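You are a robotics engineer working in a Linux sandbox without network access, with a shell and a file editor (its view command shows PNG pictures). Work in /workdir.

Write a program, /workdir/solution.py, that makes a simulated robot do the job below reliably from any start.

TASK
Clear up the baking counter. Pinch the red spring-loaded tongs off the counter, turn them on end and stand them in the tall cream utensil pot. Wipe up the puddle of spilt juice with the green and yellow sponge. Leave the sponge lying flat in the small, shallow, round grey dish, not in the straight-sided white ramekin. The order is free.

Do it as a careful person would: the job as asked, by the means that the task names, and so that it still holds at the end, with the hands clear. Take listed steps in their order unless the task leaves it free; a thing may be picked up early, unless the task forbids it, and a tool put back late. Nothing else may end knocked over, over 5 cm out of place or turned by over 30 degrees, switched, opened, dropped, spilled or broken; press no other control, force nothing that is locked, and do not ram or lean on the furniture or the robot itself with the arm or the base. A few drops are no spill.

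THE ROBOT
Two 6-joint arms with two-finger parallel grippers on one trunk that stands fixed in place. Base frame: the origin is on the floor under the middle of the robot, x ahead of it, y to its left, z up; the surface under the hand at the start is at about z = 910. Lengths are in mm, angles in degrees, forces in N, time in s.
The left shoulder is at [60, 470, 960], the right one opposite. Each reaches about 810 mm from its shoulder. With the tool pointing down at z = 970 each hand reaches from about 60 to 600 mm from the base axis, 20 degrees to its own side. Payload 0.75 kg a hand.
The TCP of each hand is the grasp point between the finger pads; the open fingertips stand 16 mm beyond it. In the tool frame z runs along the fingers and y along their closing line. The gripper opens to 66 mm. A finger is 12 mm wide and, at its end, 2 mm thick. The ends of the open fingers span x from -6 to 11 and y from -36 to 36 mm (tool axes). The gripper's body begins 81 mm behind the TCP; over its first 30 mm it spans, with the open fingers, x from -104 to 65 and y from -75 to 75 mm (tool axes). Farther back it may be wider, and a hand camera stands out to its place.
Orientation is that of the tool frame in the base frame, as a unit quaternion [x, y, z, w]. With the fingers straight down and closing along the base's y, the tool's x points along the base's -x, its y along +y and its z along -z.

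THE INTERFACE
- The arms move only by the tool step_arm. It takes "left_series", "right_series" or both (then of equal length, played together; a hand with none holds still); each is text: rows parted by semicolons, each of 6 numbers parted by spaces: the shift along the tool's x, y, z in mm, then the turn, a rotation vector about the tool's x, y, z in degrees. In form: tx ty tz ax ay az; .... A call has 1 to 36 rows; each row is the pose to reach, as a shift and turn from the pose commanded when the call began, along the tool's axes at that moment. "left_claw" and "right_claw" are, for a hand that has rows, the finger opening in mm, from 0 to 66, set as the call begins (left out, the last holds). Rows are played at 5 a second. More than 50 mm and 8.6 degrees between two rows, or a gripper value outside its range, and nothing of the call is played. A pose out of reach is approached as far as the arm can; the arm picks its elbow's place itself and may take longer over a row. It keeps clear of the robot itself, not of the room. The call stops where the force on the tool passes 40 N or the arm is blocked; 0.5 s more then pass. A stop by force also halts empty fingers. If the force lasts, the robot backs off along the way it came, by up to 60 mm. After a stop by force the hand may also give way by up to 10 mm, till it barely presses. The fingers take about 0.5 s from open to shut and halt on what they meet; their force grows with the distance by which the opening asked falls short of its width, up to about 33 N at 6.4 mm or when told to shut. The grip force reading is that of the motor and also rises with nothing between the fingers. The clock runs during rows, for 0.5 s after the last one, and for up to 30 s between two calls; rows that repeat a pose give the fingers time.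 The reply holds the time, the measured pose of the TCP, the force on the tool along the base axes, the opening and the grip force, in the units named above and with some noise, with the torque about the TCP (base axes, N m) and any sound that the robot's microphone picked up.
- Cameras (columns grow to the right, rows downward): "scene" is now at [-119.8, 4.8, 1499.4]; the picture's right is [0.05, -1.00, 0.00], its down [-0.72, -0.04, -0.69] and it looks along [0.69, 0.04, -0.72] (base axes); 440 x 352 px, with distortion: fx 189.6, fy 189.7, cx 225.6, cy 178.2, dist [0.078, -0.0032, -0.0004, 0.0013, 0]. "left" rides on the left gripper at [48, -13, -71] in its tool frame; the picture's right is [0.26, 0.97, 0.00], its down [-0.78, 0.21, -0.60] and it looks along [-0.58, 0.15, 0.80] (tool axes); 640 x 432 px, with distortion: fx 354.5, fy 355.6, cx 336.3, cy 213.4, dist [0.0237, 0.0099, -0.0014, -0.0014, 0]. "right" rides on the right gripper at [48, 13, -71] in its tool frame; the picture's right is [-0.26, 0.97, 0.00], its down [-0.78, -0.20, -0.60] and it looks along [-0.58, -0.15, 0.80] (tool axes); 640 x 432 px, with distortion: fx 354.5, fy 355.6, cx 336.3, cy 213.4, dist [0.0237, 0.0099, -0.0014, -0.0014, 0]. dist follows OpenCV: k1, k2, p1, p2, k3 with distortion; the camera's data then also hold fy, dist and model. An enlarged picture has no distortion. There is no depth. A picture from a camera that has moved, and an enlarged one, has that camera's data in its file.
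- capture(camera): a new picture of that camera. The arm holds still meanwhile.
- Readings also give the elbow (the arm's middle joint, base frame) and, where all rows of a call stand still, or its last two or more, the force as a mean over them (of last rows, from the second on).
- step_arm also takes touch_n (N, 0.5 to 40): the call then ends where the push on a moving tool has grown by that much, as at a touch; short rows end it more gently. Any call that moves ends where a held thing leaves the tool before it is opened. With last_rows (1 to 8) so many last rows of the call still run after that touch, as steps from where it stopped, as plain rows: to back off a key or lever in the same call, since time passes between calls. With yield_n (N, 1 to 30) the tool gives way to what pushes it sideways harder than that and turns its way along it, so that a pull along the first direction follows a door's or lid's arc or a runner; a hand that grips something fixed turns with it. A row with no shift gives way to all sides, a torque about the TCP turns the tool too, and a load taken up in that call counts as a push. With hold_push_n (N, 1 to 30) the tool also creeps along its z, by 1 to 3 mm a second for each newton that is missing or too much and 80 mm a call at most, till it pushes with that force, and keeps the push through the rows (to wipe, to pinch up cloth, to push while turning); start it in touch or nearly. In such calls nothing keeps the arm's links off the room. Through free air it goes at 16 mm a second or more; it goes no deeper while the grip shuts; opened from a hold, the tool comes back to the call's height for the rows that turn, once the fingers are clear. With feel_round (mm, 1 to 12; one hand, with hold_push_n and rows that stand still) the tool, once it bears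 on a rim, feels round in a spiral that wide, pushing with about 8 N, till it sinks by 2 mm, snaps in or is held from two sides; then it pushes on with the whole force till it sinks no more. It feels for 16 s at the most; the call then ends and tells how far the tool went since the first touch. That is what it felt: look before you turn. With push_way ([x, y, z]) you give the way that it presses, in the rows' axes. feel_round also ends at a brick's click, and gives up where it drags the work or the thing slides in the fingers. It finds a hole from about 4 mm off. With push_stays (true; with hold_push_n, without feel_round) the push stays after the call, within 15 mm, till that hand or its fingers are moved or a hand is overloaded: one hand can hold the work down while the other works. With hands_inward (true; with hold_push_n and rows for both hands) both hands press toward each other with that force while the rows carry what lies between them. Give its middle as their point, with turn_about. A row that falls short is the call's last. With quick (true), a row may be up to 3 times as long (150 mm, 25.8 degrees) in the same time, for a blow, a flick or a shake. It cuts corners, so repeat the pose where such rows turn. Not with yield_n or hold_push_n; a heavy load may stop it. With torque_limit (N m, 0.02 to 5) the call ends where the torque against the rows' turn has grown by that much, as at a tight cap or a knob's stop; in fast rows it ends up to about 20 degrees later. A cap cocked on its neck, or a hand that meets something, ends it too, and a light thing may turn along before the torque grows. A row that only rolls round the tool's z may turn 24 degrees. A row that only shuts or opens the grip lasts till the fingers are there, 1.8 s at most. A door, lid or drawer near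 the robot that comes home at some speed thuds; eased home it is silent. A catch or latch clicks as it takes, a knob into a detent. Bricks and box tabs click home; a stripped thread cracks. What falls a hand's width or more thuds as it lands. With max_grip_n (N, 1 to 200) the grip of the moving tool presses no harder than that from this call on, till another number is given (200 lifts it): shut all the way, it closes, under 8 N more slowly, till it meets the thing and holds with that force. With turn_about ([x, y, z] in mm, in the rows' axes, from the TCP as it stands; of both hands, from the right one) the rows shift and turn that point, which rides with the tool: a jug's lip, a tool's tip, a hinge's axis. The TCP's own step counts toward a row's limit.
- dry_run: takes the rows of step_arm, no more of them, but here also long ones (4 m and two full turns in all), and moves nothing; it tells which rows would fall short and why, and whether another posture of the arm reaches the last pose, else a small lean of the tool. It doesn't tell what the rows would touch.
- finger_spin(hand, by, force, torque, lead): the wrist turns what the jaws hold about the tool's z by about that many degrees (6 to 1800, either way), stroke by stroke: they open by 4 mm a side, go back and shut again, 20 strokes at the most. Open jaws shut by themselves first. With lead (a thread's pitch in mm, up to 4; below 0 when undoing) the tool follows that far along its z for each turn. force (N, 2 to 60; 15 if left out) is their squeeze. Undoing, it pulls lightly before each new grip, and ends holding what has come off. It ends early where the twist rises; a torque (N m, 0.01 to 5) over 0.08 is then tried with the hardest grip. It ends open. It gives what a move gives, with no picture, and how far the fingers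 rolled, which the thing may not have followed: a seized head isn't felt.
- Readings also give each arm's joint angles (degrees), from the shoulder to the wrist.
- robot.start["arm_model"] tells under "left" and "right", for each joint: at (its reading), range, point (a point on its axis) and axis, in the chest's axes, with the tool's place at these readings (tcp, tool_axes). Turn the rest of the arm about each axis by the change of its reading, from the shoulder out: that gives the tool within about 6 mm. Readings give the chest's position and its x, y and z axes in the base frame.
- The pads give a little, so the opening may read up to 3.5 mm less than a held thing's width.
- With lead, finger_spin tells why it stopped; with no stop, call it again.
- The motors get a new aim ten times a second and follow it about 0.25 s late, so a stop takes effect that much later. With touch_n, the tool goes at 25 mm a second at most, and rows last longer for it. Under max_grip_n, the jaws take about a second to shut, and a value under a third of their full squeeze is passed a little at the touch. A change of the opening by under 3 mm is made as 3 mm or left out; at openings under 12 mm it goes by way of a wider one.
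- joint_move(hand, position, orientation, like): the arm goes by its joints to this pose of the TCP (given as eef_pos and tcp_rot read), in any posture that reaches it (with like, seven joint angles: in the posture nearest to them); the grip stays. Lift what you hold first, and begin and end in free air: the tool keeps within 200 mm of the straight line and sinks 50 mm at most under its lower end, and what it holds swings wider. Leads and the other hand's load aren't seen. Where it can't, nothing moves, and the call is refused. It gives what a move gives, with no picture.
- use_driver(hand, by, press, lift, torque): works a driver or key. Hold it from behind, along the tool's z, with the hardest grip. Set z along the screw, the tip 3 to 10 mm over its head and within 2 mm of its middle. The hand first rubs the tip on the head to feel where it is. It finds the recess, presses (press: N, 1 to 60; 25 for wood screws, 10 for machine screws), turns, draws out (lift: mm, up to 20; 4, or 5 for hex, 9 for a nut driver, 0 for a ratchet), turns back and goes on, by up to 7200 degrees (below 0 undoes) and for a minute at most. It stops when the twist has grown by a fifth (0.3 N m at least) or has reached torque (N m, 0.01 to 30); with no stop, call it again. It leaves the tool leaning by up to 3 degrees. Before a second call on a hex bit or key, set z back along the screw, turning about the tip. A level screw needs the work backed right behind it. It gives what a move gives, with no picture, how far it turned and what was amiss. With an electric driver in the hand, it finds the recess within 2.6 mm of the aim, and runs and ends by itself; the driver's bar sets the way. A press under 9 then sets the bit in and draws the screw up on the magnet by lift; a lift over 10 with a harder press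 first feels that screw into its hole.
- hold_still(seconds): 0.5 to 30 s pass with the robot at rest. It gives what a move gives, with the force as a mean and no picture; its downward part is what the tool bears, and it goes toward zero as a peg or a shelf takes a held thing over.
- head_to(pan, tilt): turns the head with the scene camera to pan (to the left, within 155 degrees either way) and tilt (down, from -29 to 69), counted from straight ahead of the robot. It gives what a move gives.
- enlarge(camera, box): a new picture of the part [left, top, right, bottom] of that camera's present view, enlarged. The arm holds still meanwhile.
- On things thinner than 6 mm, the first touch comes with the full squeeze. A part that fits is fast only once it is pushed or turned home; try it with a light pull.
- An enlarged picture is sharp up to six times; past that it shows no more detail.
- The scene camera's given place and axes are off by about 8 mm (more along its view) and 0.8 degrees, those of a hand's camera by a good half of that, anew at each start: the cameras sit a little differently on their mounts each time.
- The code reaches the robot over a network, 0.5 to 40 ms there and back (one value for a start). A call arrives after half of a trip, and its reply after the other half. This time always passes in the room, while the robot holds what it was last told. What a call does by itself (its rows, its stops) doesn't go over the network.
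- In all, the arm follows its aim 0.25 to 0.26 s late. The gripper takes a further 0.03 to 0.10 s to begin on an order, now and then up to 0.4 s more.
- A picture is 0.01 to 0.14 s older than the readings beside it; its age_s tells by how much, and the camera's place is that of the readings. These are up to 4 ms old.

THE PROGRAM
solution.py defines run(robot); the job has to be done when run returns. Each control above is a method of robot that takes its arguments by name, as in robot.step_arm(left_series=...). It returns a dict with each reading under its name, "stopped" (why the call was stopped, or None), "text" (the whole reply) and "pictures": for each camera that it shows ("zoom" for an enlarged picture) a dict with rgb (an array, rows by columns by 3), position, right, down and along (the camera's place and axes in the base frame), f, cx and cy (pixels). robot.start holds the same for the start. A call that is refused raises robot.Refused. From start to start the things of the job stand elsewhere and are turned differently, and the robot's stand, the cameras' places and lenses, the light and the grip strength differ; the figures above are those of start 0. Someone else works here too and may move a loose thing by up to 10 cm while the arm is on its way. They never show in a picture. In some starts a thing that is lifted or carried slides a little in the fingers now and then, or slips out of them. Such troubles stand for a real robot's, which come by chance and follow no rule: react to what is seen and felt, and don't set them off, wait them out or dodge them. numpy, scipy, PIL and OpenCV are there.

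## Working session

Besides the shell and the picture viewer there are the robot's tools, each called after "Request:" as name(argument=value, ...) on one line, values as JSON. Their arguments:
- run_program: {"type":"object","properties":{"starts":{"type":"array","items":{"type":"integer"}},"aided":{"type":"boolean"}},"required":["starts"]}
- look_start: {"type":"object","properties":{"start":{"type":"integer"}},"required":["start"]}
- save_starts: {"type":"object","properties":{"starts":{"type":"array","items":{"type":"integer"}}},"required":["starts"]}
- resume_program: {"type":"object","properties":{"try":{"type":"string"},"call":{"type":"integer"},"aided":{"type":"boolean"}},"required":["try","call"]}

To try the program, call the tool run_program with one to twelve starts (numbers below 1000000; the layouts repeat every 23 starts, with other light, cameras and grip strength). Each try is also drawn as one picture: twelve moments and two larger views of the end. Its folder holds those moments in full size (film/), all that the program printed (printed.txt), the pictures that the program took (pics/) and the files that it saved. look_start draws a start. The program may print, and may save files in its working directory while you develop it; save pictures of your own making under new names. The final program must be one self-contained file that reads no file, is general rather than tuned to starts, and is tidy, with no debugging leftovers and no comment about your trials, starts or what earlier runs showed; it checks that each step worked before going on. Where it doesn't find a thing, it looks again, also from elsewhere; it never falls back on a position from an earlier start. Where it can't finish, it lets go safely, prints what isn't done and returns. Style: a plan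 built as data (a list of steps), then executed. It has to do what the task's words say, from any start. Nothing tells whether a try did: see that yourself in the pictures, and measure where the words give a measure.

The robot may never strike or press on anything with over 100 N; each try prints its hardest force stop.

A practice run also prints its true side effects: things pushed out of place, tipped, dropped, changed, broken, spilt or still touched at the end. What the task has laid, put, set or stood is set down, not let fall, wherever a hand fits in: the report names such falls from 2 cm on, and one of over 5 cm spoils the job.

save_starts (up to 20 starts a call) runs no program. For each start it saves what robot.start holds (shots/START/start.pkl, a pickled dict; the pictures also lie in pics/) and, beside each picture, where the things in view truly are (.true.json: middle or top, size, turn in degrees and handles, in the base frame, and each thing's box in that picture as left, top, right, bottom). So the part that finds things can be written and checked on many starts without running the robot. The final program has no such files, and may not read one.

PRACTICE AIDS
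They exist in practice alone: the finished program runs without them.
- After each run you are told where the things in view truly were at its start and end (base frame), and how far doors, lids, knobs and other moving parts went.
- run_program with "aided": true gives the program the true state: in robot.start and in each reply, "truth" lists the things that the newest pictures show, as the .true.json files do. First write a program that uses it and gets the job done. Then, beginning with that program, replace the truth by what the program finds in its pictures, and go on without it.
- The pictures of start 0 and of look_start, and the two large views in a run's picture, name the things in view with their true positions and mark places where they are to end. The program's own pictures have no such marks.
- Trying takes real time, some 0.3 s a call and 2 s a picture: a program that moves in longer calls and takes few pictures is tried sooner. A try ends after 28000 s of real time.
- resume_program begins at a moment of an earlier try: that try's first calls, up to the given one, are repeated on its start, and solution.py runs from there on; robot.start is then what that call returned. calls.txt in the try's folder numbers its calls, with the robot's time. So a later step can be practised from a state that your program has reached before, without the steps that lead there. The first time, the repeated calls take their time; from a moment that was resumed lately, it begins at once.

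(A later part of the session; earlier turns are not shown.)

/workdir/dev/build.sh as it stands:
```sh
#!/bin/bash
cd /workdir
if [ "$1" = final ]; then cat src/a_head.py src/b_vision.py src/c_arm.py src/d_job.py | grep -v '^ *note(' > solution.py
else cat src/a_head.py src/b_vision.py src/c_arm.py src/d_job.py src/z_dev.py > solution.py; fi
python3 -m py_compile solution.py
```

```bash
cd /workdir && cat src/b_vision.py
```

```text
# ---------------------------------------------------------------- pictures

def at_pixels(layer, pixels):
    return cv2.remap(layer, pixels.astype(np.float32), None, cv2.INTER_LINEAR)


class View:
    """A picture as a pinhole camera takes it, with its colours measured against that of the counter."""

    def __init__(self, picture):
        axes = np.column_stack([picture[name] for name in ("right", "down", "along")])
        self.pose = frame(picture["position"], Rotation.from_matrix(axes))
        self.lens = np.array([[picture["f"], 0, picture["cx"]],
                              [0, picture.get("fy", picture["f"]), picture["cy"]], [0, 0, 1.0]])
        self.rgb = np.ascontiguousarray(picture["rgb"], np.float32)
        self.seen = np.ones(self.rgb.shape[:2], np.float32)
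        if "dist" in picture:
            bend = np.asarray(picture["dist"], float)
            self.rgb, self.seen = cv2.undistort(self.rgb, self.lens, bend), cv2.undistort(self.seen, self.lens, bend)
        self.white = None

    @property
    def eye(self):
        return self.pose[:3, 3]

    def pixels(self, points):
        local = (points - self.eye) @ self.pose[:3, :3]
        depth = local[..., 2:]
        pixels = local[..., :2] / np.maximum(depth, 1) * np.diag(self.lens)[:2] + self.lens[:2, 2]
        return np.where(depth > 1, np.clip(pixels, -9999, 9999), -9999)

    def rays(self, pixels):
        local = (np.asarray(pixels, float) - self.lens[:2, 2]) / np.diag(self.lens)[:2]
        return local @ self.pose[:3, :2].T + self.pose[:3, 2]

    def on_level(self, pixels, height):
        """Where the pixels' rays meet the level that high over the counter."""
        rays = self.rays(pixels)
        return self.eye + rays * (COUNTER + height - self.eye[2]) / np.minimum(rays[..., 2:], -1e-3)

    def sample(self, layer, points):
        """A layer of the picture at a two-dimensional array of points; zero outside the picture."""
        return at_pixels(layer, self.pixels(points))

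    def shows(self, points):
        return self.sample(self.seen, points) > 0.99

    def hide(self, points, spare=4):
        """Takes the silhouette of a convex body out of what the picture shows."""
        pixels = self.pixels(points)
        pixels = pixels[pixels[:, 0] > -9999].astype(np.int32)
        if len(pixels):
            hull = cv2.convexHull(pixels)
            cv2.fillConvexPoly(self.seen, hull, 0)
            cv2.polylines(self.seen, [hull], True, 0, 2 * spare)

    def hide_balls(self, balls):
        depths = (balls[:, :3] - self.eye) @ self.pose[:3, 2]
        for pixel, depth, radius in zip(self.pixels(balls[:, :3]), depths, balls[:, 3]):
            if depth > 2 * radius:
                cv2.circle(self.seen, pixel.astype(int).tolist(), int(self.lens[0, 0] * radius / depth) + 2, 0, -1)

    def without(self, mask):
        view = copy(self)
        view.seen = self.seen * (cv2.dilate(mask.astype(np.uint8), np.ones((7, 7), np.uint8)) == 0)
        return view

    def balance(self, points, otherwise=None):
        """Takes the colour at these points of the counter as the picture's reference."""
        colours = self.sample(self.rgb, points)[self.shows(points)]
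        self.white = np.median(colours, 0) if len(colours) > 30 or otherwise is None else otherwise

    @cached_property
    def tones(self):
        """Redness, yellowness and brightness, all zero on the bare counter."""
        logs = np.log((cv2.GaussianBlur(self.rgb, (0, 0), 0.7) + 4) / (self.white + 4)).astype(np.float32)
        return logs[..., 0] - logs[..., 1], logs[..., 1] - logs[..., 2], logs.mean(2)

    @cached_property
    def red(self):
        redness, yellowness, _ = self.tones
        return np.minimum(ramp(redness, 0.15, 0.4), ramp(redness - yellowness, 0.25, 0.55)) * self.seen

    @cached_property
    def spongy(self):
        redness, yellowness, _ = self.tones
        return np.minimum(ramp(-redness, 0.04, 0.22), ramp(yellowness - redness, 0.22, 0.48))

    @cached_property
    def juicy(self):
        redness, yellowness, brightness = self.tones
        return np.min([ramp(yellowness, 0.05, 0.19), ramp(-yellowness, -0.7, -0.5), ramp(brightness, 0.02, 0.2),
                       ramp(redness, -0.06, 0.02), ramp(-redness, -0.35, -0.25)], 0)

    @cached_property
    def grey(self):
        redness, yellowness, brightness = self.tones
        return (-redness - yellowness) / 0.25 * ramp(brightness, -0.6, -0.2) * (1 - self.spongy)

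    @cached_property
    def cream(self):
        redness, _, brightness = self.tones
        return (np.maximum(brightness, 0) / 0.9 - redness / 0.4) * (1 - self.spongy)


def stitched(views):
    """One view from several enlarged pictures that a camera took from the same place."""
    focus = max(view.lens[0, 0] for view in views)
    corners = np.vstack([(np.array([[0, 0], view.seen.shape[::-1]]) - view.lens[:2, 2]) * focus / view.lens[0, 0]
                         for view in views])
    low, size = corners.min(0), np.ptp(corners, axis=0).astype(int)
    whole = View(dict(zip(("right", "down", "along"), views[0].pose[:3, :3].T), position=views[0].eye, f=focus,
                      cx=-low[0], cy=-low[1], rgb=np.zeros((size[1], size[0], 3))))
    whole.seen[:] = 0
    for view in views:
        warp = whole.lens @ inverse(view.lens)
        part = cv2.warpPerspective(cv2.erode(view.seen, np.ones((5, 5)), borderValue=0), warp, tuple(size)) > 0.99
        whole.rgb[part] = cv2.warpPerspective(view.rgb, warp, tuple(size), flags=cv2.INTER_CUBIC)[part].clip(0)
        whole.seen[part] = 1
    return whole


class CounterMap:
    """The grain of the counter, seen from above at a millimetre a cell."""

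    cells = grid(np.arange(*WORK_X), np.arange(*WORK_Y), [COUNTER])[:, :, 0]

    def __init__(self, view):
        self.grain, self.bare = self.grain_in(view, self.cells)

    @staticmethod
    def grain_in(view, cells):
        redness, yellowness, brightness = (cv2.blur(view.sample(tone, cells), (3, 3)) for tone in view.tones)
        shown = view.shows(cells)
        bare = (abs(redness) < 0.17) & (abs(yellowness) < 0.2) & (brightness > -0.8) & (brightness < 0.55)
        bare = cv2.morphologyEx(bare.astype(np.uint8), cv2.MORPH_CLOSE, np.ones((5, 5), np.uint8)) & shown
        bare = cv2.erode(bare, np.ones((7, 7), np.uint8)).astype(np.float32)
        shade = np.log(view.sample(view.rgb, cells).sum(2) + 12) * bare
        fine, coarse = (cv2.GaussianBlur(shade, (0, 0), blur) / (cv2.GaussianBlur(bare, (0, 0), blur) + 1e-4)
                        for blur in (1.2, 7))
        return np.clip(fine - coarse, -0.15, 0.15) * bare, bare

    def bare_points(self):
        return self.cells[::10, ::10][self.bare[::10, ::10] > 0][None]

    def clutter(self, view):
        """Posts for whatever else the view shows at the back of the counter, the taller the farther inside it."""
        covered = ((self.bare == 0) & view.shows(self.cells) & (self.cells[..., 0] > 350)).astype(np.uint8)
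        for operation, size in ((cv2.MORPH_OPEN, 15), (cv2.MORPH_CLOSE, 31)):
            covered = cv2.morphologyEx(covered, operation, np.ones((size, size), np.uint8))
        depths = ndimage.distance_transform_edt(covered)[::-20, ::20]
        cells = self.cells[::-20, ::20][depths > 6]
        return np.c_[cells[:, :2], np.full(len(cells), 12), 20 + 2 * depths[depths > 6]]

    def matches(self, view, half, reach):
        """Pairs of counter points: where the view puts a patch of grain, and where the map has it."""
        grain, bare = self.grain_in(view, self.cells)
        full = cv2.blur(bare, (2 * half, 2 * half))[half:-half:half, half:-half:half] > 0.65
        pairs = []
        for row, column in (np.argwhere(full) + 1) * half:
            top, left = max(row - half - reach, 0), max(column - half - reach, 0)
            window = self.grain[top:row + half + reach, left:column + half + reach]
            patch = grain[row - half:row + half, column - half:column + half]
            fit = cv2.matchTemplate(window, patch, cv2.TM_CCOEFF_NORMED)
            i, j = np.unravel_index(fit.argmax(), fit.shape)
            if fit[i, j] > 0.4 and 0 < i < fit.shape[0] - 1 and 0 < j < fit.shape[1] - 1:
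                peak = [(a - c) / (2 * (a - 2 * b + c) - 1e-9) for a, b, c in (fit[i - 1:i + 2, j], fit[i, j - 1:j + 2])]
                moved = np.array([top + i + half - row, left + j + half - column]) + peak
                pairs.append([self.cells[row, column], self.cells[row, column] + [*moved, 0]])
        return np.array(pairs).reshape(-1, 2, 3)

    def locate(self, view):
        """Corrects the view's pose by the grain that it shows. Tells whether that worked."""
        given, change = view.pose, np.zeros(6)
        for half, reach in ((22, 40), (16, 12), (14, 5)):
            pairs = self.matches(view, half, reach)
            if len(pairs) >= 8:
                flat = np.ascontiguousarray(pairs[..., :2].swapaxes(0, 1))
                pairs = pairs[cv2.estimateAffine2D(*flat, ransacReprojThreshold=4)[1].ravel() > 0]
            if len(pairs) < 8:
                view.pose = given
                return False
            pixels = view.pixels(pairs[:, 0])

            def misfit(trial):
                view.pose = nudged(given, trial)
                return np.r_[(view.on_level(pixels, 0) - pairs[:, 1])[:, :2].ravel(), trial / [8, 8, 8, 2, 2, 2]]

            change = least_squares(misfit, change, loss="soft_l1").x
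            errors = length(misfit(change)[:-6].reshape(-1, 2))
        if np.sum(errors < 1.5) < 14 or length(change[:3]) > 50 or length(change[3:]) > 12:
            view.pose = given
        return view.pose is not given


# ---------------------------------------------------------------- finding things

SPONGE_LONG, SPONGE_WIDE, SPONGE_HIGH = 95.0, 64.0, 32.0
POT_RADIUS, POT_HIGH, POT_FLOOR = 55.0, 130.0, 5.0
DISH_RADIUS, DISH_HIGH = 45.0, 31.0
TONGS_LONG, TONGS_HIGH = 264.0, 30.0

SPONGE_BODY = slab(SPONGE_LONG, SPONGE_WIDE, (2, SPONGE_HIGH), 7)
POT_BODY = np.vstack([ring(POT_RADIUS - 3, 2), ring(POT_RADIUS, POT_HIGH)])
DISH_BODY = np.vstack([ring(24, 0), ring(38, 13), ring(DISH_RADIUS, DISH_HIGH)])


def outline(view, body, spot, count=72):
    """Points along the silhouette of a convex body and level normals that point out of it, in the body's frame."""
    eye = carry(inverse(on_counter(spot)), view.eye)
    shadow = (eye + (body - eye) * eye[2] / np.maximum(eye[2] - body[:, 2:], 5))[:, :2].astype(np.float32)
    order = cv2.convexHull(shadow, returnPoints=False).ravel()
    order = np.r_[order, order[0]]
    sides = np.diff(shadow[order], axis=0)
    run = np.r_[0, np.cumsum(length(np.diff(body[order], axis=0)))]
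    at = (np.arange(count) + 0.5) * run[-1] / count
    points = np.column_stack([np.interp(at, run, values) for values in body[order].T])
    along = sides[np.searchsorted(run, at) - 1]
    return points, np.c_[along[:, 1], -along[:, 0], np.zeros(count)] / length(along)[:, None]


def contrast(view, layer, points, normals, width):
    """Scores spots by how much stronger the layer is just inside an outline than just outside it."""
    def score(spots):
        inner, outer = placed(spots, points - width * normals), placed(spots, points + width * normals)
        step = np.clip(view.sample(layer, inner) - view.sample(layer, outer), -1, 1)
        return np.mean(step * view.shows(inner) * view.shows(outer), 1)
    return score


def snap(view, layer, body, spot, reach):
    """Fits a body's outline to the nearest edges of a layer. Gives the spot and the share of what shows that fits."""
    points, normals = outline(view, body, spot)
    steps = np.linspace(-reach, reach, 33)
    probes = carry(on_counter(spot), points[:, None] + steps[:, None] * normals[:, None])
    fall = -ndimage.gaussian_filter1d(view.sample(layer, probes), 1.5, axis=1, order=1, mode="nearest")
    strongest = np.maximum(fall - 0.5 * fall.max(1, keepdims=True), 0)
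    shown = view.shows(probes).all(1)
    found = shown & (fall.max(1) * 32 / reach > 0.3)
    if found.sum() < 10:
        return spot, 0.0
    edges = (strongest @ steps)[found] / strongest.sum(1)[found]
    points, normals = points[found], normals[found]
    lever = np.radians(points[:, 0] * normals[:, 1] - points[:, 1] * normals[:, 0])
    effect = np.c_[normals[:, :2], lever, np.ones(len(lever))]
    fit = least_squares(lambda x: np.r_[effect @ x - edges, x * [0.1, 0.1, 0.1, 1]], np.zeros(4), loss="soft_l1",
                        f_scale=0.5)
    share = np.sum(abs(fit.fun[:-4]) < 2.5) / max(shown.sum(), len(shown) / 2)
    return np.r_[carry(on_counter(spot), [*fit.x[:2], 0])[:2], spot[2] + fit.x[2]], share


def fit_body(view, layer, body, seeds, spread, headings):
    """The spot near one of the seeds where a body's silhouette shows best, and the share of it that shows."""
    coarse = [search(contrast(view, layer, *outline(view, body, seed, 40), 5), seed, [[(spread, 5), (spread, 5), headings]])
              for seed in seeds]
    fits = []
    for spot, _ in sorted(coarse, key=lambda found: -found[1])[:3]:
        for reach in (8, 5, 4):
            spot, share = snap(view, layer, body, spot, reach)
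        fits.append((spot, share))
    return max(fits, key=lambda found: found[1], default=(None, 0.0))


def blobs(view, layer, height, least, join=1):
    """The patches of a layer over the work area, as points on a level; largest first."""
    cells = grid(np.arange(WORK_X[0] - 60, WORK_X[1], 2), np.arange(*WORK_Y, 2), [COUNTER + height])[:, :, 0]
    mask = (view.sample(layer, cells) > 0.5) & view.shows(cells)
    labels, count = ndimage.label(cv2.dilate(mask.astype(np.uint8), np.ones((join, join), np.uint8)))
    areas = 4 * np.bincount(labels[mask], minlength=count + 1)
    return [cells[mask & (labels == label)][:, :2] for label in np.argsort(-areas)[:6] if areas[label] >= least]


def round_seeds(view, height):
    seeds = grid(np.arange(WORK_X[0] + 70, WORK_X[1], 60), np.arange(WORK_Y[0] + 50, WORK_Y[1], 60), [0]).reshape(-1, 3)
    return seeds[view.shows(placed(seeds, np.array([[0, 0, height]])))[:, 0]]


def find_pot(view):
    spot, share = fit_body(view, view.cream, POT_BODY, round_seeds(view, POT_HIGH / 2), 30, (0, 1))
    return on_counter([*spot[:2], 0]) if share > 0.5 else None


def find_dish(view):
    view = view.without(view.spongy > 0.5)
    spot, share = fit_body(view, view.grey, DISH_BODY, round_seeds(view, DISH_HIGH), 30, (0, 1))
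    return on_counter([*spot[:2], 0]) if share > 0.55 else None


def dish_shows_at(view, place):
    """Whether what the sponge leaves to be seen of the dish is at that place."""
    spot, share = snap(view.without(view.spongy > 0.5), view.grey, DISH_BODY, np.r_[place[:2, 3], 0], 5)
    note("   dish shows", spot[:2] - place[:2, 3], round(share, 2))
    return share > 0.3 and length(spot[:2] - place[:2, 3]) < 5


def sponge_patches(view, lift=0.0):
    return [points.mean(0) for points in blobs(view, 2 * view.spongy, lift + SPONGE_HIGH, 1200)[:3]]


def find_sponge(view, lift=0.0, least=0.55):
    """The frame of the sponge, if it lies flat that high over the counter. Its yellow face shows more faintly."""
    seeds = [(*middle, heading) for middle in sponge_patches(view, lift) for heading in range(0, 180, 45)]
    for layer in (view.spongy, np.minimum(2.5 * view.spongy, 1)):
        spot, share = fit_body(view, layer, SPONGE_BODY + lift * Z, seeds, 35, (22.5, 7.5))
        note("   sponge fit", spot, round(share, 2))
        if share > least:
            return raised(on_counter(spot), lift)
    return None


def askew_sponge(views, near):
    """The frame of the sponge in any posture, from how far its patch reaches in views from several sides."""
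    ways, outlines = ring(1, 0, 24)[:, :2].T, []
    for view in views:
        scale = length(view.eye - near) / view.lens[0, 0]
        brush = cv2.getStructuringElement(cv2.MORPH_ELLIPSE, (int(5 / scale) * 2 + 1,) * 2)
        patches = cv2.morphologyEx(((view.spongy > 0.2) & (view.seen > 0.99)).astype(np.uint8), cv2.MORPH_OPEN, brush)
        pixels, labels = np.argwhere(patches)[:, ::-1], ndimage.label(patches)[0][patches > 0]
        nearby = labels[length(pixels - view.pixels(near)) * scale < 45]
        if len(nearby):
            outlines.append((view, (pixels[labels == np.bincount(nearby).argmax()] @ ways).max(0), scale))
    if len(outlines) < 2:
        return None

    def place(trial):
        return nudged(shift(*near), trial) @ shift(z=-SPONGE_HIGH / 2)

    def misfit(trial):
        points = carry(place(trial), SPONGE_BODY)
        beyond = np.concatenate([((view.pixels(points) @ ways).max(0) - reach) * scale for view, reach, scale in outlines])
        return np.minimum(beyond, 2 * np.sqrt(1 + abs(beyond)) - 2)

    seeds = [offset(np.eye(4), turn(Z, heading) @ turn(axis, tilt))
             for heading in range(0, 360, 45) for axis, tilt in ((X, 0), (X, 70), (Y, 70))]
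    fit = min((least_squares(misfit, seed, loss="soft_l1", max_nfev=30) for seed in seeds), key=lambda fit: fit.cost)
    note("   askew", carry(place(fit.x), [0, 0, 16]), place(fit.x)[:3, 2], "misfit", np.median(abs(fit.fun)), np.mean(abs(fit.fun)))
    if np.median(abs(fit.fun)) > 2.5:
        return None

    def greenness(place):
        """How much greener the views show the top face than the bottom face."""
        faces = carry(place, [[[0, 0, SPONGE_HIGH], [0, 0, 0]]])
        sights = [(view, (view.eye - near) @ place[:3, 2] / length(view.eye - near)) for view, _, _ in outlines]
        return sum(facing * (-0.35 - view.sample(view.tones[0], faces)[0, int(facing < 0)]) for view, facing in sights)

    return max(place(fit.x), place(fit.x) @ shift(z=SPONGE_HIGH) @ turn(X, 180), key=greenness)


def held_sponge(view, place):
    """Corrects the frame of the level sponge in the fingers, across the line of sight."""
    spot, lift = np.r_[place[:2, 3], heading_of(place)], place[2, 3] - COUNTER
    seen, share = fit_body(view, view.spongy, SPONGE_BODY + lift * Z, [spot], 25, (10, 5))
    miss, sight = np.r_[(seen - spot)[:2], 0], place[:3, 3] - view.eye
    note("   held sponge", miss - sight * (miss @ sight) / (sight @ sight), round(share, 2))
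    return shift(*miss - sight * (miss @ sight) / (sight @ sight)) @ place if share > 0.35 else place


def find_juice(view):
    """Points all over the puddle."""
    return next(iter(blobs(view, cv2.GaussianBlur(view.juicy, (0, 0), 1.5), 0, 1800)), None)


def tongs_arms(places, heights):
    """Points on both arms of the open tongs; their frame has its origin at the hinge and its x toward the tips."""
    return np.array([[s, side * (5.5 + 0.108 * s), z] for s in places for side in (-1, 1) for z in heights])


TONGS_RED = np.vstack([tongs_arms(np.r_[22:164:10, 214:262:7], (9, 15, 21)), ring(7, 29, 6), ring(6, 15, 6) - 13 * X])
TONGS_NOT_RED = np.vstack([tongs_arms([171, 180, 192, 202, 270, 276], (15,)), [[s, 0, 15] for s in range(150, 250, 20)]])


def find_tongs(view):
    red = cv2.GaussianBlur(view.red, (0, 0), 1.0)

    def score(spots):
        return view.sample(red, placed(spots, TONGS_RED)).mean(1) - 0.4 * view.sample(red, placed(spots, TONGS_NOT_RED)).mean(1)

    fits = []
    for points in blobs(view, red, TONGS_HIGH / 2, 300, join=30):
        middle = points.mean(0)
        axis = np.linalg.svd(points - middle, full_matrices=False)[2][0]
        for way in (axis, -axis):
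            heading = np.degrees(np.arctan2(way[1], way[0]))

            def about_middle(trials):
                angles = np.radians(heading + trials[:, 2])
                ways = np.c_[np.cos(angles), np.sin(angles)]
                return np.c_[middle + ways * trials[:, :1] + ways[:, ::-1] * [-1, 1] * trials[:, 1:2], np.degrees(angles)]

            best, fit = search(lambda trials: score(about_middle(trials)), [-125, 0, 0],
                               [[(80, 8), (24, 3), (12, 1.5)], [(8, 1), (3, 0.75), (1.5, 0.3)]])
            fits.append((about_middle(best[None])[0], fit))
    spot, fit = max(fits, key=lambda found: found[1], default=(None, 0.0))
    if fit < 0.3:
        return None
    shown = view.shows(placed(spot, TONGS_RED)).mean()
    return on_counter(spot) if fit > 0.55 * shown else None


# The shut tongs from the side, as (along, across, 0).
SHUT_RED = np.array([[s, z, 0] for s in np.r_[22:164:10, 218:258:6] for z in (-7, 0, 7)])
SHUT_NOT_RED = np.array([[s, z, 0] for s in range(25, 265, 20) for z in (-18, 18)] +
                        [[s, z, 0] for s in (8, 170, 176, 190, 202, 268, 272) for z in (-3, 3)])


def held_tongs(view, place, pinch):
    """Corrects the frame of the shut tongs for a slide and a swing about the point where they are pinched."""
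    plane = place @ shift(pinch, 0, TONGS_HIGH / 2) @ turn(X, 90) @ shift(z=-COUNTER)
    red = cv2.GaussianBlur(view.red, (0, 0), 1.0)

    def score(spots):
        inside, outside = (view.sample(red, carry(plane, placed(spots, points - pinch * X))).mean(1)
                           for points in (SHUT_RED, SHUT_NOT_RED))
        return inside - outside - length(spots) / 2000

    spot, fit = search(score, (0, 0, 0), [[(75, 5), (20, 4), (60, 3)], [(5, 1), (4, 1), (3, 0.5)]])
    note("   held tongs", spot, round(float(fit), 2))
    return plane @ on_counter(spot) @ turn(X, -90) @ shift(-pinch, 0, -TONGS_HIGH / 2) if fit > 0.35 else None


def tongs_stand_in(view, pot):
    """Whether a red handle rises out of the pot."""
    heights = np.arange(POT_HIGH + 10, POT_HIGH + 100, 10)

    def score(trials):
        across = trials[:, None, :2] + trials[:, None, 2:] * (heights[:, None] - POT_HIGH)
        return view.sample(view.red, carry(pot, np.dstack([across, np.broadcast_to(heights, across.shape[:2])]))).mean(1)

    best, fit = search(score, np.zeros(4), [[(40, 20), (44, 4), (0.5, 0.25), (0.5, 0.05)]])
    note("   tongs in pot", best, fit)
    return fit > 0.7


@dataclass(frozen=True, eq=False)
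class Thing:
    """A thing of the job: how to find it, its outline, and upright posts (x, y, radius, height) that cover it."""
    name: str
    find: Callable
    body: np.ndarray
    posts: np.ndarray


POT = Thing("pot", find_pot, POT_BODY, np.array([[0, 0, POT_RADIUS, POT_HIGH]]))
DISH = Thing("dish", find_dish, DISH_BODY, np.array([[0, 0, DISH_RADIUS, DISH_HIGH]]))
SPONGE = Thing("sponge", find_sponge, SPONGE_BODY,
               np.array([[x, y, 19, SPONGE_HIGH] for x in (-31, 0, 31) for y in (-15, 15)]))
TONGS = Thing("tongs", find_tongs, tongs_arms((-20, TONGS_LONG), (0, TONGS_HIGH)),
              np.array([[x, y, 16, TONGS_HIGH] for x, y, _ in tongs_arms(range(-5, 260, 26), (0,)) * [1, 0.6, 1]]))
```

```bash
cd /workdir && cat src/c_arm.py; cat dev/s.sh dev/e.sh dev/c.sh; cat dev/replay.py; cat dev/exp_askew.py
```

```text
# ---------------------------------------------------------------- arms

OPEN = 66.0
TIP_X, TIP_Z = 3.0, 16.5
DOWN = turn(Y, 180)

# By how many degrees each joint trails its command, going down and going up.
DRAG = np.array([[-0.2, -1.8, -0.4, -0.2, -0.3, -0.2], [0.2, 0.1, 0.4, 0.2, 0.1, 0.2]])

# Balls (x, y, z, radius) that cover the open gripper, in tool axes.
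FINGER_BALLS = np.array([[x, side * y, z, radius] for side in (-1, 1) for x, y, z, radius in
                         ((3, 35, 11, 6), (3, 38, -6, 11), (-8, 43, -28, 13), (14, 43, -28, 13),
                          (-14, 46, -54, 15), (20, 46, -54, 15))], float)
BODY_BALLS = np.array([[0, y, -87, 24] for y in (-56, -28, 0, 28, 56)] +
                      [[52, y, -79, 15] for y in (-13, 13)] +
                      [[x, y, z, 22] for x, z in ((-92, -118), (-62, -122)) for y in (-8, 8)] +
                      [[-8, 0, -120, 35], [0, 0, -160, 42], [0, 0, -200, 36]], float)

# The edges round the end of a finger, as the hand's camera sees them: (x, z) on the finger's inner face.
NEAR_FINGER_EDGE = np.array([[24.2, -25.5], [8.7, 16.9], [-1.9, 17.1], [-4.3, -11.1]])
FAR_FINGER_EDGE = np.array([[16.2, -15.2], [8.5, 16.9], [-1.7, 16.9], [-7.2, -9.4]])


def gaps(poses, balls, posts):
    """The least gap between the balls at each pose and upright posts (x, y, radius, height over the counter)."""
    poses, posts = np.reshape(poses, (-1, 4, 4)), np.reshape(posts, (-1, 4))
    posts = posts[length(posts[:, None, :2] - poses[:, :2, 3]).min(1) - posts[:, 2] < 230]
    centres = (balls[:, :3] @ poses[:, :3, :3].swapaxes(1, 2) + poses[:, None, :3, 3])[:, :, None]
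    beside = np.hypot(centres[..., 0] - posts[:, 0], centres[..., 1] - posts[:, 1]) - posts[:, 2]
    above = centres[..., 2] - COUNTER - posts[:, 3]
    distance = np.hypot(np.maximum(beside, 0), np.maximum(above, 0)) + np.minimum(np.maximum(beside, above), 0)
    return (distance - balls[:, 3:]).min((1, 2), initial=999)


def paced(poses, speed):
    """A pose for each row of a move through these poses that starts and ends gently; speed is in mm a second."""
    legs = [offset(start, end) for start, end in zip(poses, poses[1:])]
    times = np.cumsum([0] + [max(length(leg[:3]), 5 * length(leg[3:]), 1e-6) * 5 / speed for leg in legs])
    paces = np.ones(int(np.ceil(times[-1])) + (times[-1] > 2))
    paces[[0, -1]] = 0.5
    rows = []
    for time in np.cumsum(paces) / paces.sum() * times[-1]:
        leg = min(np.searchsorted(times, time), len(legs)) - 1
        rows.append(nudged(poses[leg], legs[leg] * (time - times[leg]) / (times[leg + 1] - times[leg])))
    return rows


class Linkage:
    """The kinematics of an arm, with the elbow up and the wrist bent forward."""

    def __init__(self, model, chest):
        tool = frame(np.add(model["tcp"], chest), Rotation.from_matrix(np.transpose(model["tool_axes"])))
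        self.shoulder, elbow, wrist = np.add(model["point"], chest)[[1, 3, 5]]
        self.upper, self.fore, self.hand = length([elbow - self.shoulder, wrist - elbow, tool[:3, 3] - wrist])
        self.zero = np.zeros(6)
        self.zero[1:3] = self.joints(tool)[1:3] - np.array(model["at"])[[1, 3]]
        self.limits = np.array(model["range"], float)[[0, 1, 3, 4, 5, 6]]
        self.limits[[2, 4], 0] = 15, 10

    def joints(self, pose):
        reach = pose[:3, 3] - self.hand * pose[:3, 2] - self.shoulder
        bend = np.arccos(np.clip((reach @ reach - self.upper ** 2 - self.fore ** 2) / (2 * self.upper * self.fore), -1, 1))
        lean = (np.arctan2(length(reach[:2]), reach[2])
                - np.arctan2(self.fore * np.sin(bend), self.upper + self.fore * np.cos(bend)))
        swing, lean, bend = np.degrees([np.arctan2(reach[1], reach[0]), lean, bend])
        wrist = (turn(Z, swing) @ turn(Y, lean + bend))[:3, :3].T @ pose[:3, :3]
        angles = (np.arctan2(wrist[1, 2], wrist[0, 2]), np.arccos(np.clip(wrist[2, 2], -1, 1)),
                  np.arctan2(wrist[2, 1], -wrist[2, 0]))
        return np.array([swing, lean, bend, *np.degrees(angles)]) - self.zero

    def pose(self, joints):
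        swing, lean, bend, roll, pitch, spin = joints + self.zero
        return (shift(*self.shoulder) @ turn(Z, swing) @ turn(Y, lean) @ shift(z=self.upper) @ turn(Y, bend)
                @ shift(z=self.fore) @ turn(Z, roll) @ turn(Y, pitch) @ shift(z=self.hand) @ turn(Z, spin))


class Hand:
    """One arm with its gripper and camera. Poses are true ones, in the map's frame, unless they are called read."""

    def __init__(self, robot, side):
        self.robot, self.side = robot, side
        self.linkage = Linkage(robot.start["arm_model"][side], robot.start["chest position"])
        self.rest = shift(280, self.linkage.shoulder[1] * 0.85, COUNTER + 230) @ DOWN
        self.take(robot.start)
        self.aim = self.read
        self.error, self.drag = np.zeros(6), DRAG.copy()
        view = View(robot.start["pictures"][side])
        self.mount = self.given_mount = inverse(self.read) @ view.pose
        self.finger_views = [view] if self.is_open else []
        self.white = None
        self.load = self.grip = self.took_at = None

    def take(self, reply):
        self.read = frame(reply[f"{self.side}_eef_pos"], Rotation.from_quat(reply[f"{self.side}_tcp_rot"]))
        self.width, self.grip_force = reply[f"{self.side}_width"], reply[f"{self.side}_grip_force"]
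        self.elbow = np.array(reply[f"{self.side}_elbow"])

    @property
    def pose(self):
        return nudged(self.read, self.error)

    @property
    def is_open(self):
        return self.width > OPEN - 2

    @property
    def squeezes(self):
        return self.grip_force > 2.5

    @property
    def load_place(self):
        return self.pose @ inverse(self.grip)

    def finger_balls(self):
        """Balls that cover the fingers as they stand, in tool axes."""
        return FINGER_BALLS - np.sign(FINGER_BALLS[:, 1:2]) * [0, (OPEN - self.width) / 2, 0, 0]

    def front_balls(self):
        """Balls that cover the fingers and what they hold, in tool axes."""
        if not self.load:
            return self.finger_balls()
        x, y, radius, height = self.load.posts.T
        return np.vstack([self.finger_balls(), np.c_[carry(inverse(self.grip), np.c_[x, y, height / 2]), radius]])

    def arm_balls(self):
        """Balls that cover the gripper and the forearm, in the base frame."""
        balls = np.vstack([self.finger_balls(), BODY_BALLS])
        centres = carry(self.pose, balls[:, :3])
        return np.c_[np.vstack([centres, np.linspace(centres[-1], self.elbow, 8)]), np.r_[balls[:, 3], [45] * 8]]

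    def joints(self, pose):
        return self.linkage.joints(nudged(pose, -self.error))

    def leeway(self, poses):
        """By how many degrees each pose keeps off the joints' ends, the stretched arm and the straight wrist."""
        joints = np.array([self.joints(pose) for pose in poses])
        return np.minimum(joints - self.linkage.limits[:, 0], self.linkage.limits[:, 1] - joints).min(1)

    def sweep(self, start, end):
        """Poses along the way on which all joints turn evenly from one pose to another."""
        first, last = self.joints(start), self.joints(end)
        count = int(np.max(abs(last - first) / [4, 4, 6, 8, 8, 10])) + 3
        return [nudged(self.linkage.pose(joints), self.error) for joints in np.linspace(first, last, count)[1:]]

    def play(self, aims, claw=None):
        """Commands read poses, a row each. Gives why the hand did not get to the last, or None."""
        for first in range(0, len(aims), 36):
            part, back = aims[first:first + 36], inverse(self.aim)
            rows = ";".join(" ".join(f"{value:.2f}" for value in offset(np.eye(4), back @ aim)) for aim in part)
            jaws = {} if claw is None else {f"{self.side}_claw": claw}
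            reply = self.robot.step_arm(**{f"{self.side}_series": rows}, **jaws)
            self.take(reply)
            note("play", self.robot.n, self.side, len(part), "->", self.pose[:3, 3], "lag", offset(self.read, part[-1])[:3], "f", reply[f"{self.side}_wrist_force"], "w", self.width, self.grip_force, reply["stopped"] or "")
            if "now the measured one" in reply["text"]:
                self.aim = self.read
            elif reply["stopped"] or "short by" in reply["text"]:
                way = [aim for start, end in zip([self.aim] + part, part) for aim in line(start, end, 4, 1)]
                self.aim = min(way, key=lambda aim: apart(aim, self.read))
            else:
                self.aim = part[-1]
                continue
            return reply["stopped"] or "it cannot reach that far"
        return None

    def follow(self, way, stride, touching):
        """Commands the poses with each joint leading by what friction holds it back, and learns that lead."""
        reached = self.linkage.joints(self.read)
        lead, going, aims = self.linkage.joints(self.aim) - reached, np.zeros(6), [self.aim]
        for pose in way:
            joints = self.joints(pose)
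            moves = abs(joints - reached) > 0.1
            going[moves], reached[moves] = np.sign(joints - reached)[moves], joints[moves]
            lead[going < 0], lead[going > 0] = self.drag[0, going < 0], self.drag[1, going > 0]
            aims += line(aims[-1], self.linkage.pose(joints + lead), stride, 8)
        stop = self.play(aims[1:] + aims[-1:])
        note("   left", offset(self.pose, way[-1]))
        if not stop and not touching:
            lag = self.linkage.joints(self.aim) - self.linkage.joints(self.read)
            self.drag += 0.7 * np.array([going < 0, going > 0]) * (np.clip(lag, DRAG - 1.5, DRAG + 1.5) - self.drag)
        return stop

    def move(self, *poses, speed=150, touching=False):
        """Goes through the poses in straight lines; after an alarm over a load that is still there, it goes on."""
        way = paced([self.pose, *poses], speed)
        for _ in range(6):
            stop = self.follow(way, min(2 + 0.4 * speed, 46), touching)
            self.check_load()
            if not stop:
                return
            if "left the tool" not in stop:
                break
            way = way[np.argmin([apart(pose, self.pose) for pose in way]):]
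        raise Trouble(f"the {self.side} hand was held up: {stop}")

    def settle(self, pose, within=2.5, speed=80):
        """Goes to a pose, and takes out what is left of the way down to so many mm."""
        for _ in range(3):
            self.move(pose, speed=speed)
            if np.all(abs(offset(self.pose, pose)[:3]) < within):
                break

    def jaws(self, opening, rows=3):
        self.play([self.aim] * rows, claw=opening)

    def grasp(self, thing, grip, opening):
        """Shuts the fingers on a thing; grip is the tool's pose in that thing's frame."""
        self.jaws(opening, rows=5)
        self.load, self.grip, self.took_at = thing, grip, self.pose
        self.check_load()

    def check_load(self):
        if self.load and not self.squeezes:
            name, self.load = self.load.name, None
            raise Trouble(f"the fingers do not have the {name}")

    def release(self, *openings):
        self.load = None
        for opening in (*openings, OPEN):
            self.jaws(opening)

    def look(self, counter):
        """A picture from the hand's camera; the grain of the counter in it corrects the hand's pose."""
        view = View(self.robot.capture(camera=self.side)["pictures"][self.side])
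        if len(self.finger_views) < 3 and self.is_open:
            self.finger_views.append(view)
            self.find_mount()
        view.pose = self.pose @ self.mount
        for side in (-1, 1):
            finger = [[x, side * (self.width / 2 + y), z] for x, y, z in
                      (*product((-3, 10), (0, 3), (18,)), *product((-24, 30), (0, 22), (-48,)))]
            view.hide(carry(self.pose, finger), 5)
        view.balance(counter.bare_points(), self.white)
        self.white = view.white
        if counter.locate(view):
            self.error = offset(self.read, view.pose @ inverse(self.mount))
            note("look", self.side, "error", self.error, "at", self.pose[:3, 3])
        return view

    def find_mount(self):
        """Finds how the camera sits on the gripper from where the ends of the open fingers show in its pictures."""
        view = self.finger_views[-1]
        view.pose = self.given_mount
        near = np.sign(view.eye[1])
        points, normals = [], []
        for side, edge in ((near, NEAR_FINGER_EDGE), (-near, FAR_FINGER_EDGE)):
            corners = np.insert(edge, 1, side * OPEN / 2, axis=1)
            pixels = view.pixels(corners)
            for k in range(3):
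                across = (pixels[k + 1] - pixels[k])[::-1] * [1, -1]
                across *= np.sign(across @ (pixels[k] + pixels[k + 1] - pixels[0] - pixels[3])) / length(across)
                points.append(np.linspace(corners[k], corners[k + 1], 14)[1:-1])
                normals.append(np.tile(across, (12, 1)))
        points, normals = np.vstack(points), np.vstack(normals)
        shade = np.log(cv2.GaussianBlur(np.mean([each.rgb[..., 0] for each in self.finger_views], 0), (0, 0), 0.8) + 8)

        def score(shifts, width):
            pixels = view.pixels(points - shifts[:, None])
            outer, inner = (at_pixels(shade, pixels + way * normals) for way in (width, -width))
            return np.tanh((outer - inner) / 0.5).mean(1)

        rough, _ = search(lambda shifts: score(shifts, 3.5) - (length(shifts) / 50) ** 2, np.zeros(3), [[(16, 1)] * 3])
        best, _ = search(lambda shifts: score(shifts, 1.2), rough, [[(3, 0.3)] * 3])
        note("mount", best, round(float(_), 2))
        self.mount = shift(*best) @ self.given_mount
#!/bin/bash
# short summary of a batch: dev/s.sh RUNNO
for d in $(ls -d /workdir/runs/$1_start* | sort -V); do echo "## $(basename $d)"; grep -h 'Could not\|Not done\|Traceback\|Error\|sound\|heard\|held tongs\|held sponge\|wiped:\|sponge in dish\|plan \|cleared' $d/printed.txt | cut -c1-${2:-110} | tr -s ' ' | tr '\n' '|' ; echo; done
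#!/bin/bash
for d in $(ls -d /workdir/runs/$1_start* | sort -V); do echo "## $(basename $d)"; grep -h '#####\|=====\|Could not\|Traceback\|Error\|sponge in dish\|truth sponge\|truth soap\|faces plan\|askew\|sound\|heard\|truth tongs\|truth utensil\|Not done\|cleared' $d/printed.txt | sed 's/ None None/ top/; s/ None$//; s/\.0//g; s/truth //; s/===== //; s/ the / /g; s/ 0 None None//' | cut -c1-${2:-80} | tr -s ' ' | tr '\n' '|' | sed 's/#####/\n#####/g'; echo; done
#!/bin/bash
# compact log: dev/c.sh RUNDIR from to
grep -v '^\.\.\.\|cheapest\|sponge fit\|^travel\|^ *$' /workdir/runs/$1/printed.txt | sed 's/^play //; s/ right / /; s/ left \([0-9]\)/ L \1/' | tr -s ' ' | awk -v a=$2 -v b=$3 '/^[0-9]+ /{n=$1} /^ #[0-9]+/{n=substr($1,2)+0} n>=a && n<=b { if ($1=="left") {sub(/ *left/,""); split($0,q," "); printf " left %s %s %s", q[1],q[2],q[3]} else printf "\n%s",$0 }' | cut -c1-170; echo
import pickle, sys, glob, importlib.util, numpy as np
def load(path='/workdir/solution.py'):
    spec = importlib.util.spec_from_file_location('sol', path); m = importlib.util.module_from_spec(spec); sys.modules['sol']=m; spec.loader.exec_module(m); return m
class End(BaseException): pass
class Fake:
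    class Refused(Exception): pass
    def __init__(s, run):
        d = pickle.load(open(f'/workdir/runs/{run}/log.pkl','rb')); s.start=d['start']; s.log=d['log']; s.n=0
    def __getattr__(s, name):
        def call(**kw):
            if s.n>=len(s.log) or s.log[s.n][0]!=name: raise End()
            s.n+=1; return s.log[s.n-1][2]
        return call

def _loop(job, plan):
    tries = Counter()
    while step := next((step for step in plan if not step.done(job)), None):
        note("=====", step.words)
        tries[step] += 1
        if tries[step] > step.tries: print("Could not: GIVE UP"); return False
        try: step.act(job)
        except Trouble as t:
            print("Could not", step.words, t); job.recover()
    return True
def _run(robot):
    job = Job(robot); survey(job); job.wiped = True; hand = job.right
    rng = np.random.default_rng(int(abs(job.head.eye.sum()) * 10) + SEED)
    for k in range(4):
        if not _loop(job, PLAN[:3]): break
        job.find(DISH)
        where = rng.choice(["dish", "dish", "beside"]); axis = int(rng.random() < 0.25); angle = rng.choice([-1, 1]) * rng.uniform(50, 65)
        print("##### cycle", k, where, "XY"[axis], round(angle))
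        def pose(heading):
            place = job.places[DISH] @ turn(Z, heading) @ shift(x=0 if where == "dish" else 0, y=0 if where == "dish" else 75) @ shift(z=16) @ turn((X, Y)[axis], angle) @ shift(z=-16)
            return raised(place, COUNTER + (26 if where == "dish" else 8) - carry(place, SPONGE_BODY)[:, 2].min()) @ hand.grip
        goal = cheapest([pose(h) for h in HEADINGS], lambda p: job.cost(hand, [p, p @ shift(z=-70)], (DISH,)), "x")
        job.travel(hand, raised(goal, 35)); hand.move(goal, speed=40, touching=True); pl = hand.load_place; g = hand.grip; hand.release()
        d = np.sign(pl[2, 0]) if axis else np.sign(g[0, 0])
        hand.move(pl @ shift(85 * d, 0, 6) @ g, speed=40, touching=True); hand.move(raised(hand.pose, 50))
        hand.jaws(SQUEEZED)
        if hand.squeezes: print("Could not: hooked by generator"); return
        hand.release()
        job.flat = False
    else: _loop(job, PLAN[:2])
```

```bash
cd /workdir && bash dev/build.sh && tail -5 solution.py && rm -rf dev/src_backup_3 && cp -r src dev/src_backup_3
```

```text
    tap = Tap(robot)
    try: _run(tap)
    finally:
        pickle.dump(dict(start=robot.start, log=tap.log), open("log.pkl", "wb"))
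        print(" " * 2500)
```

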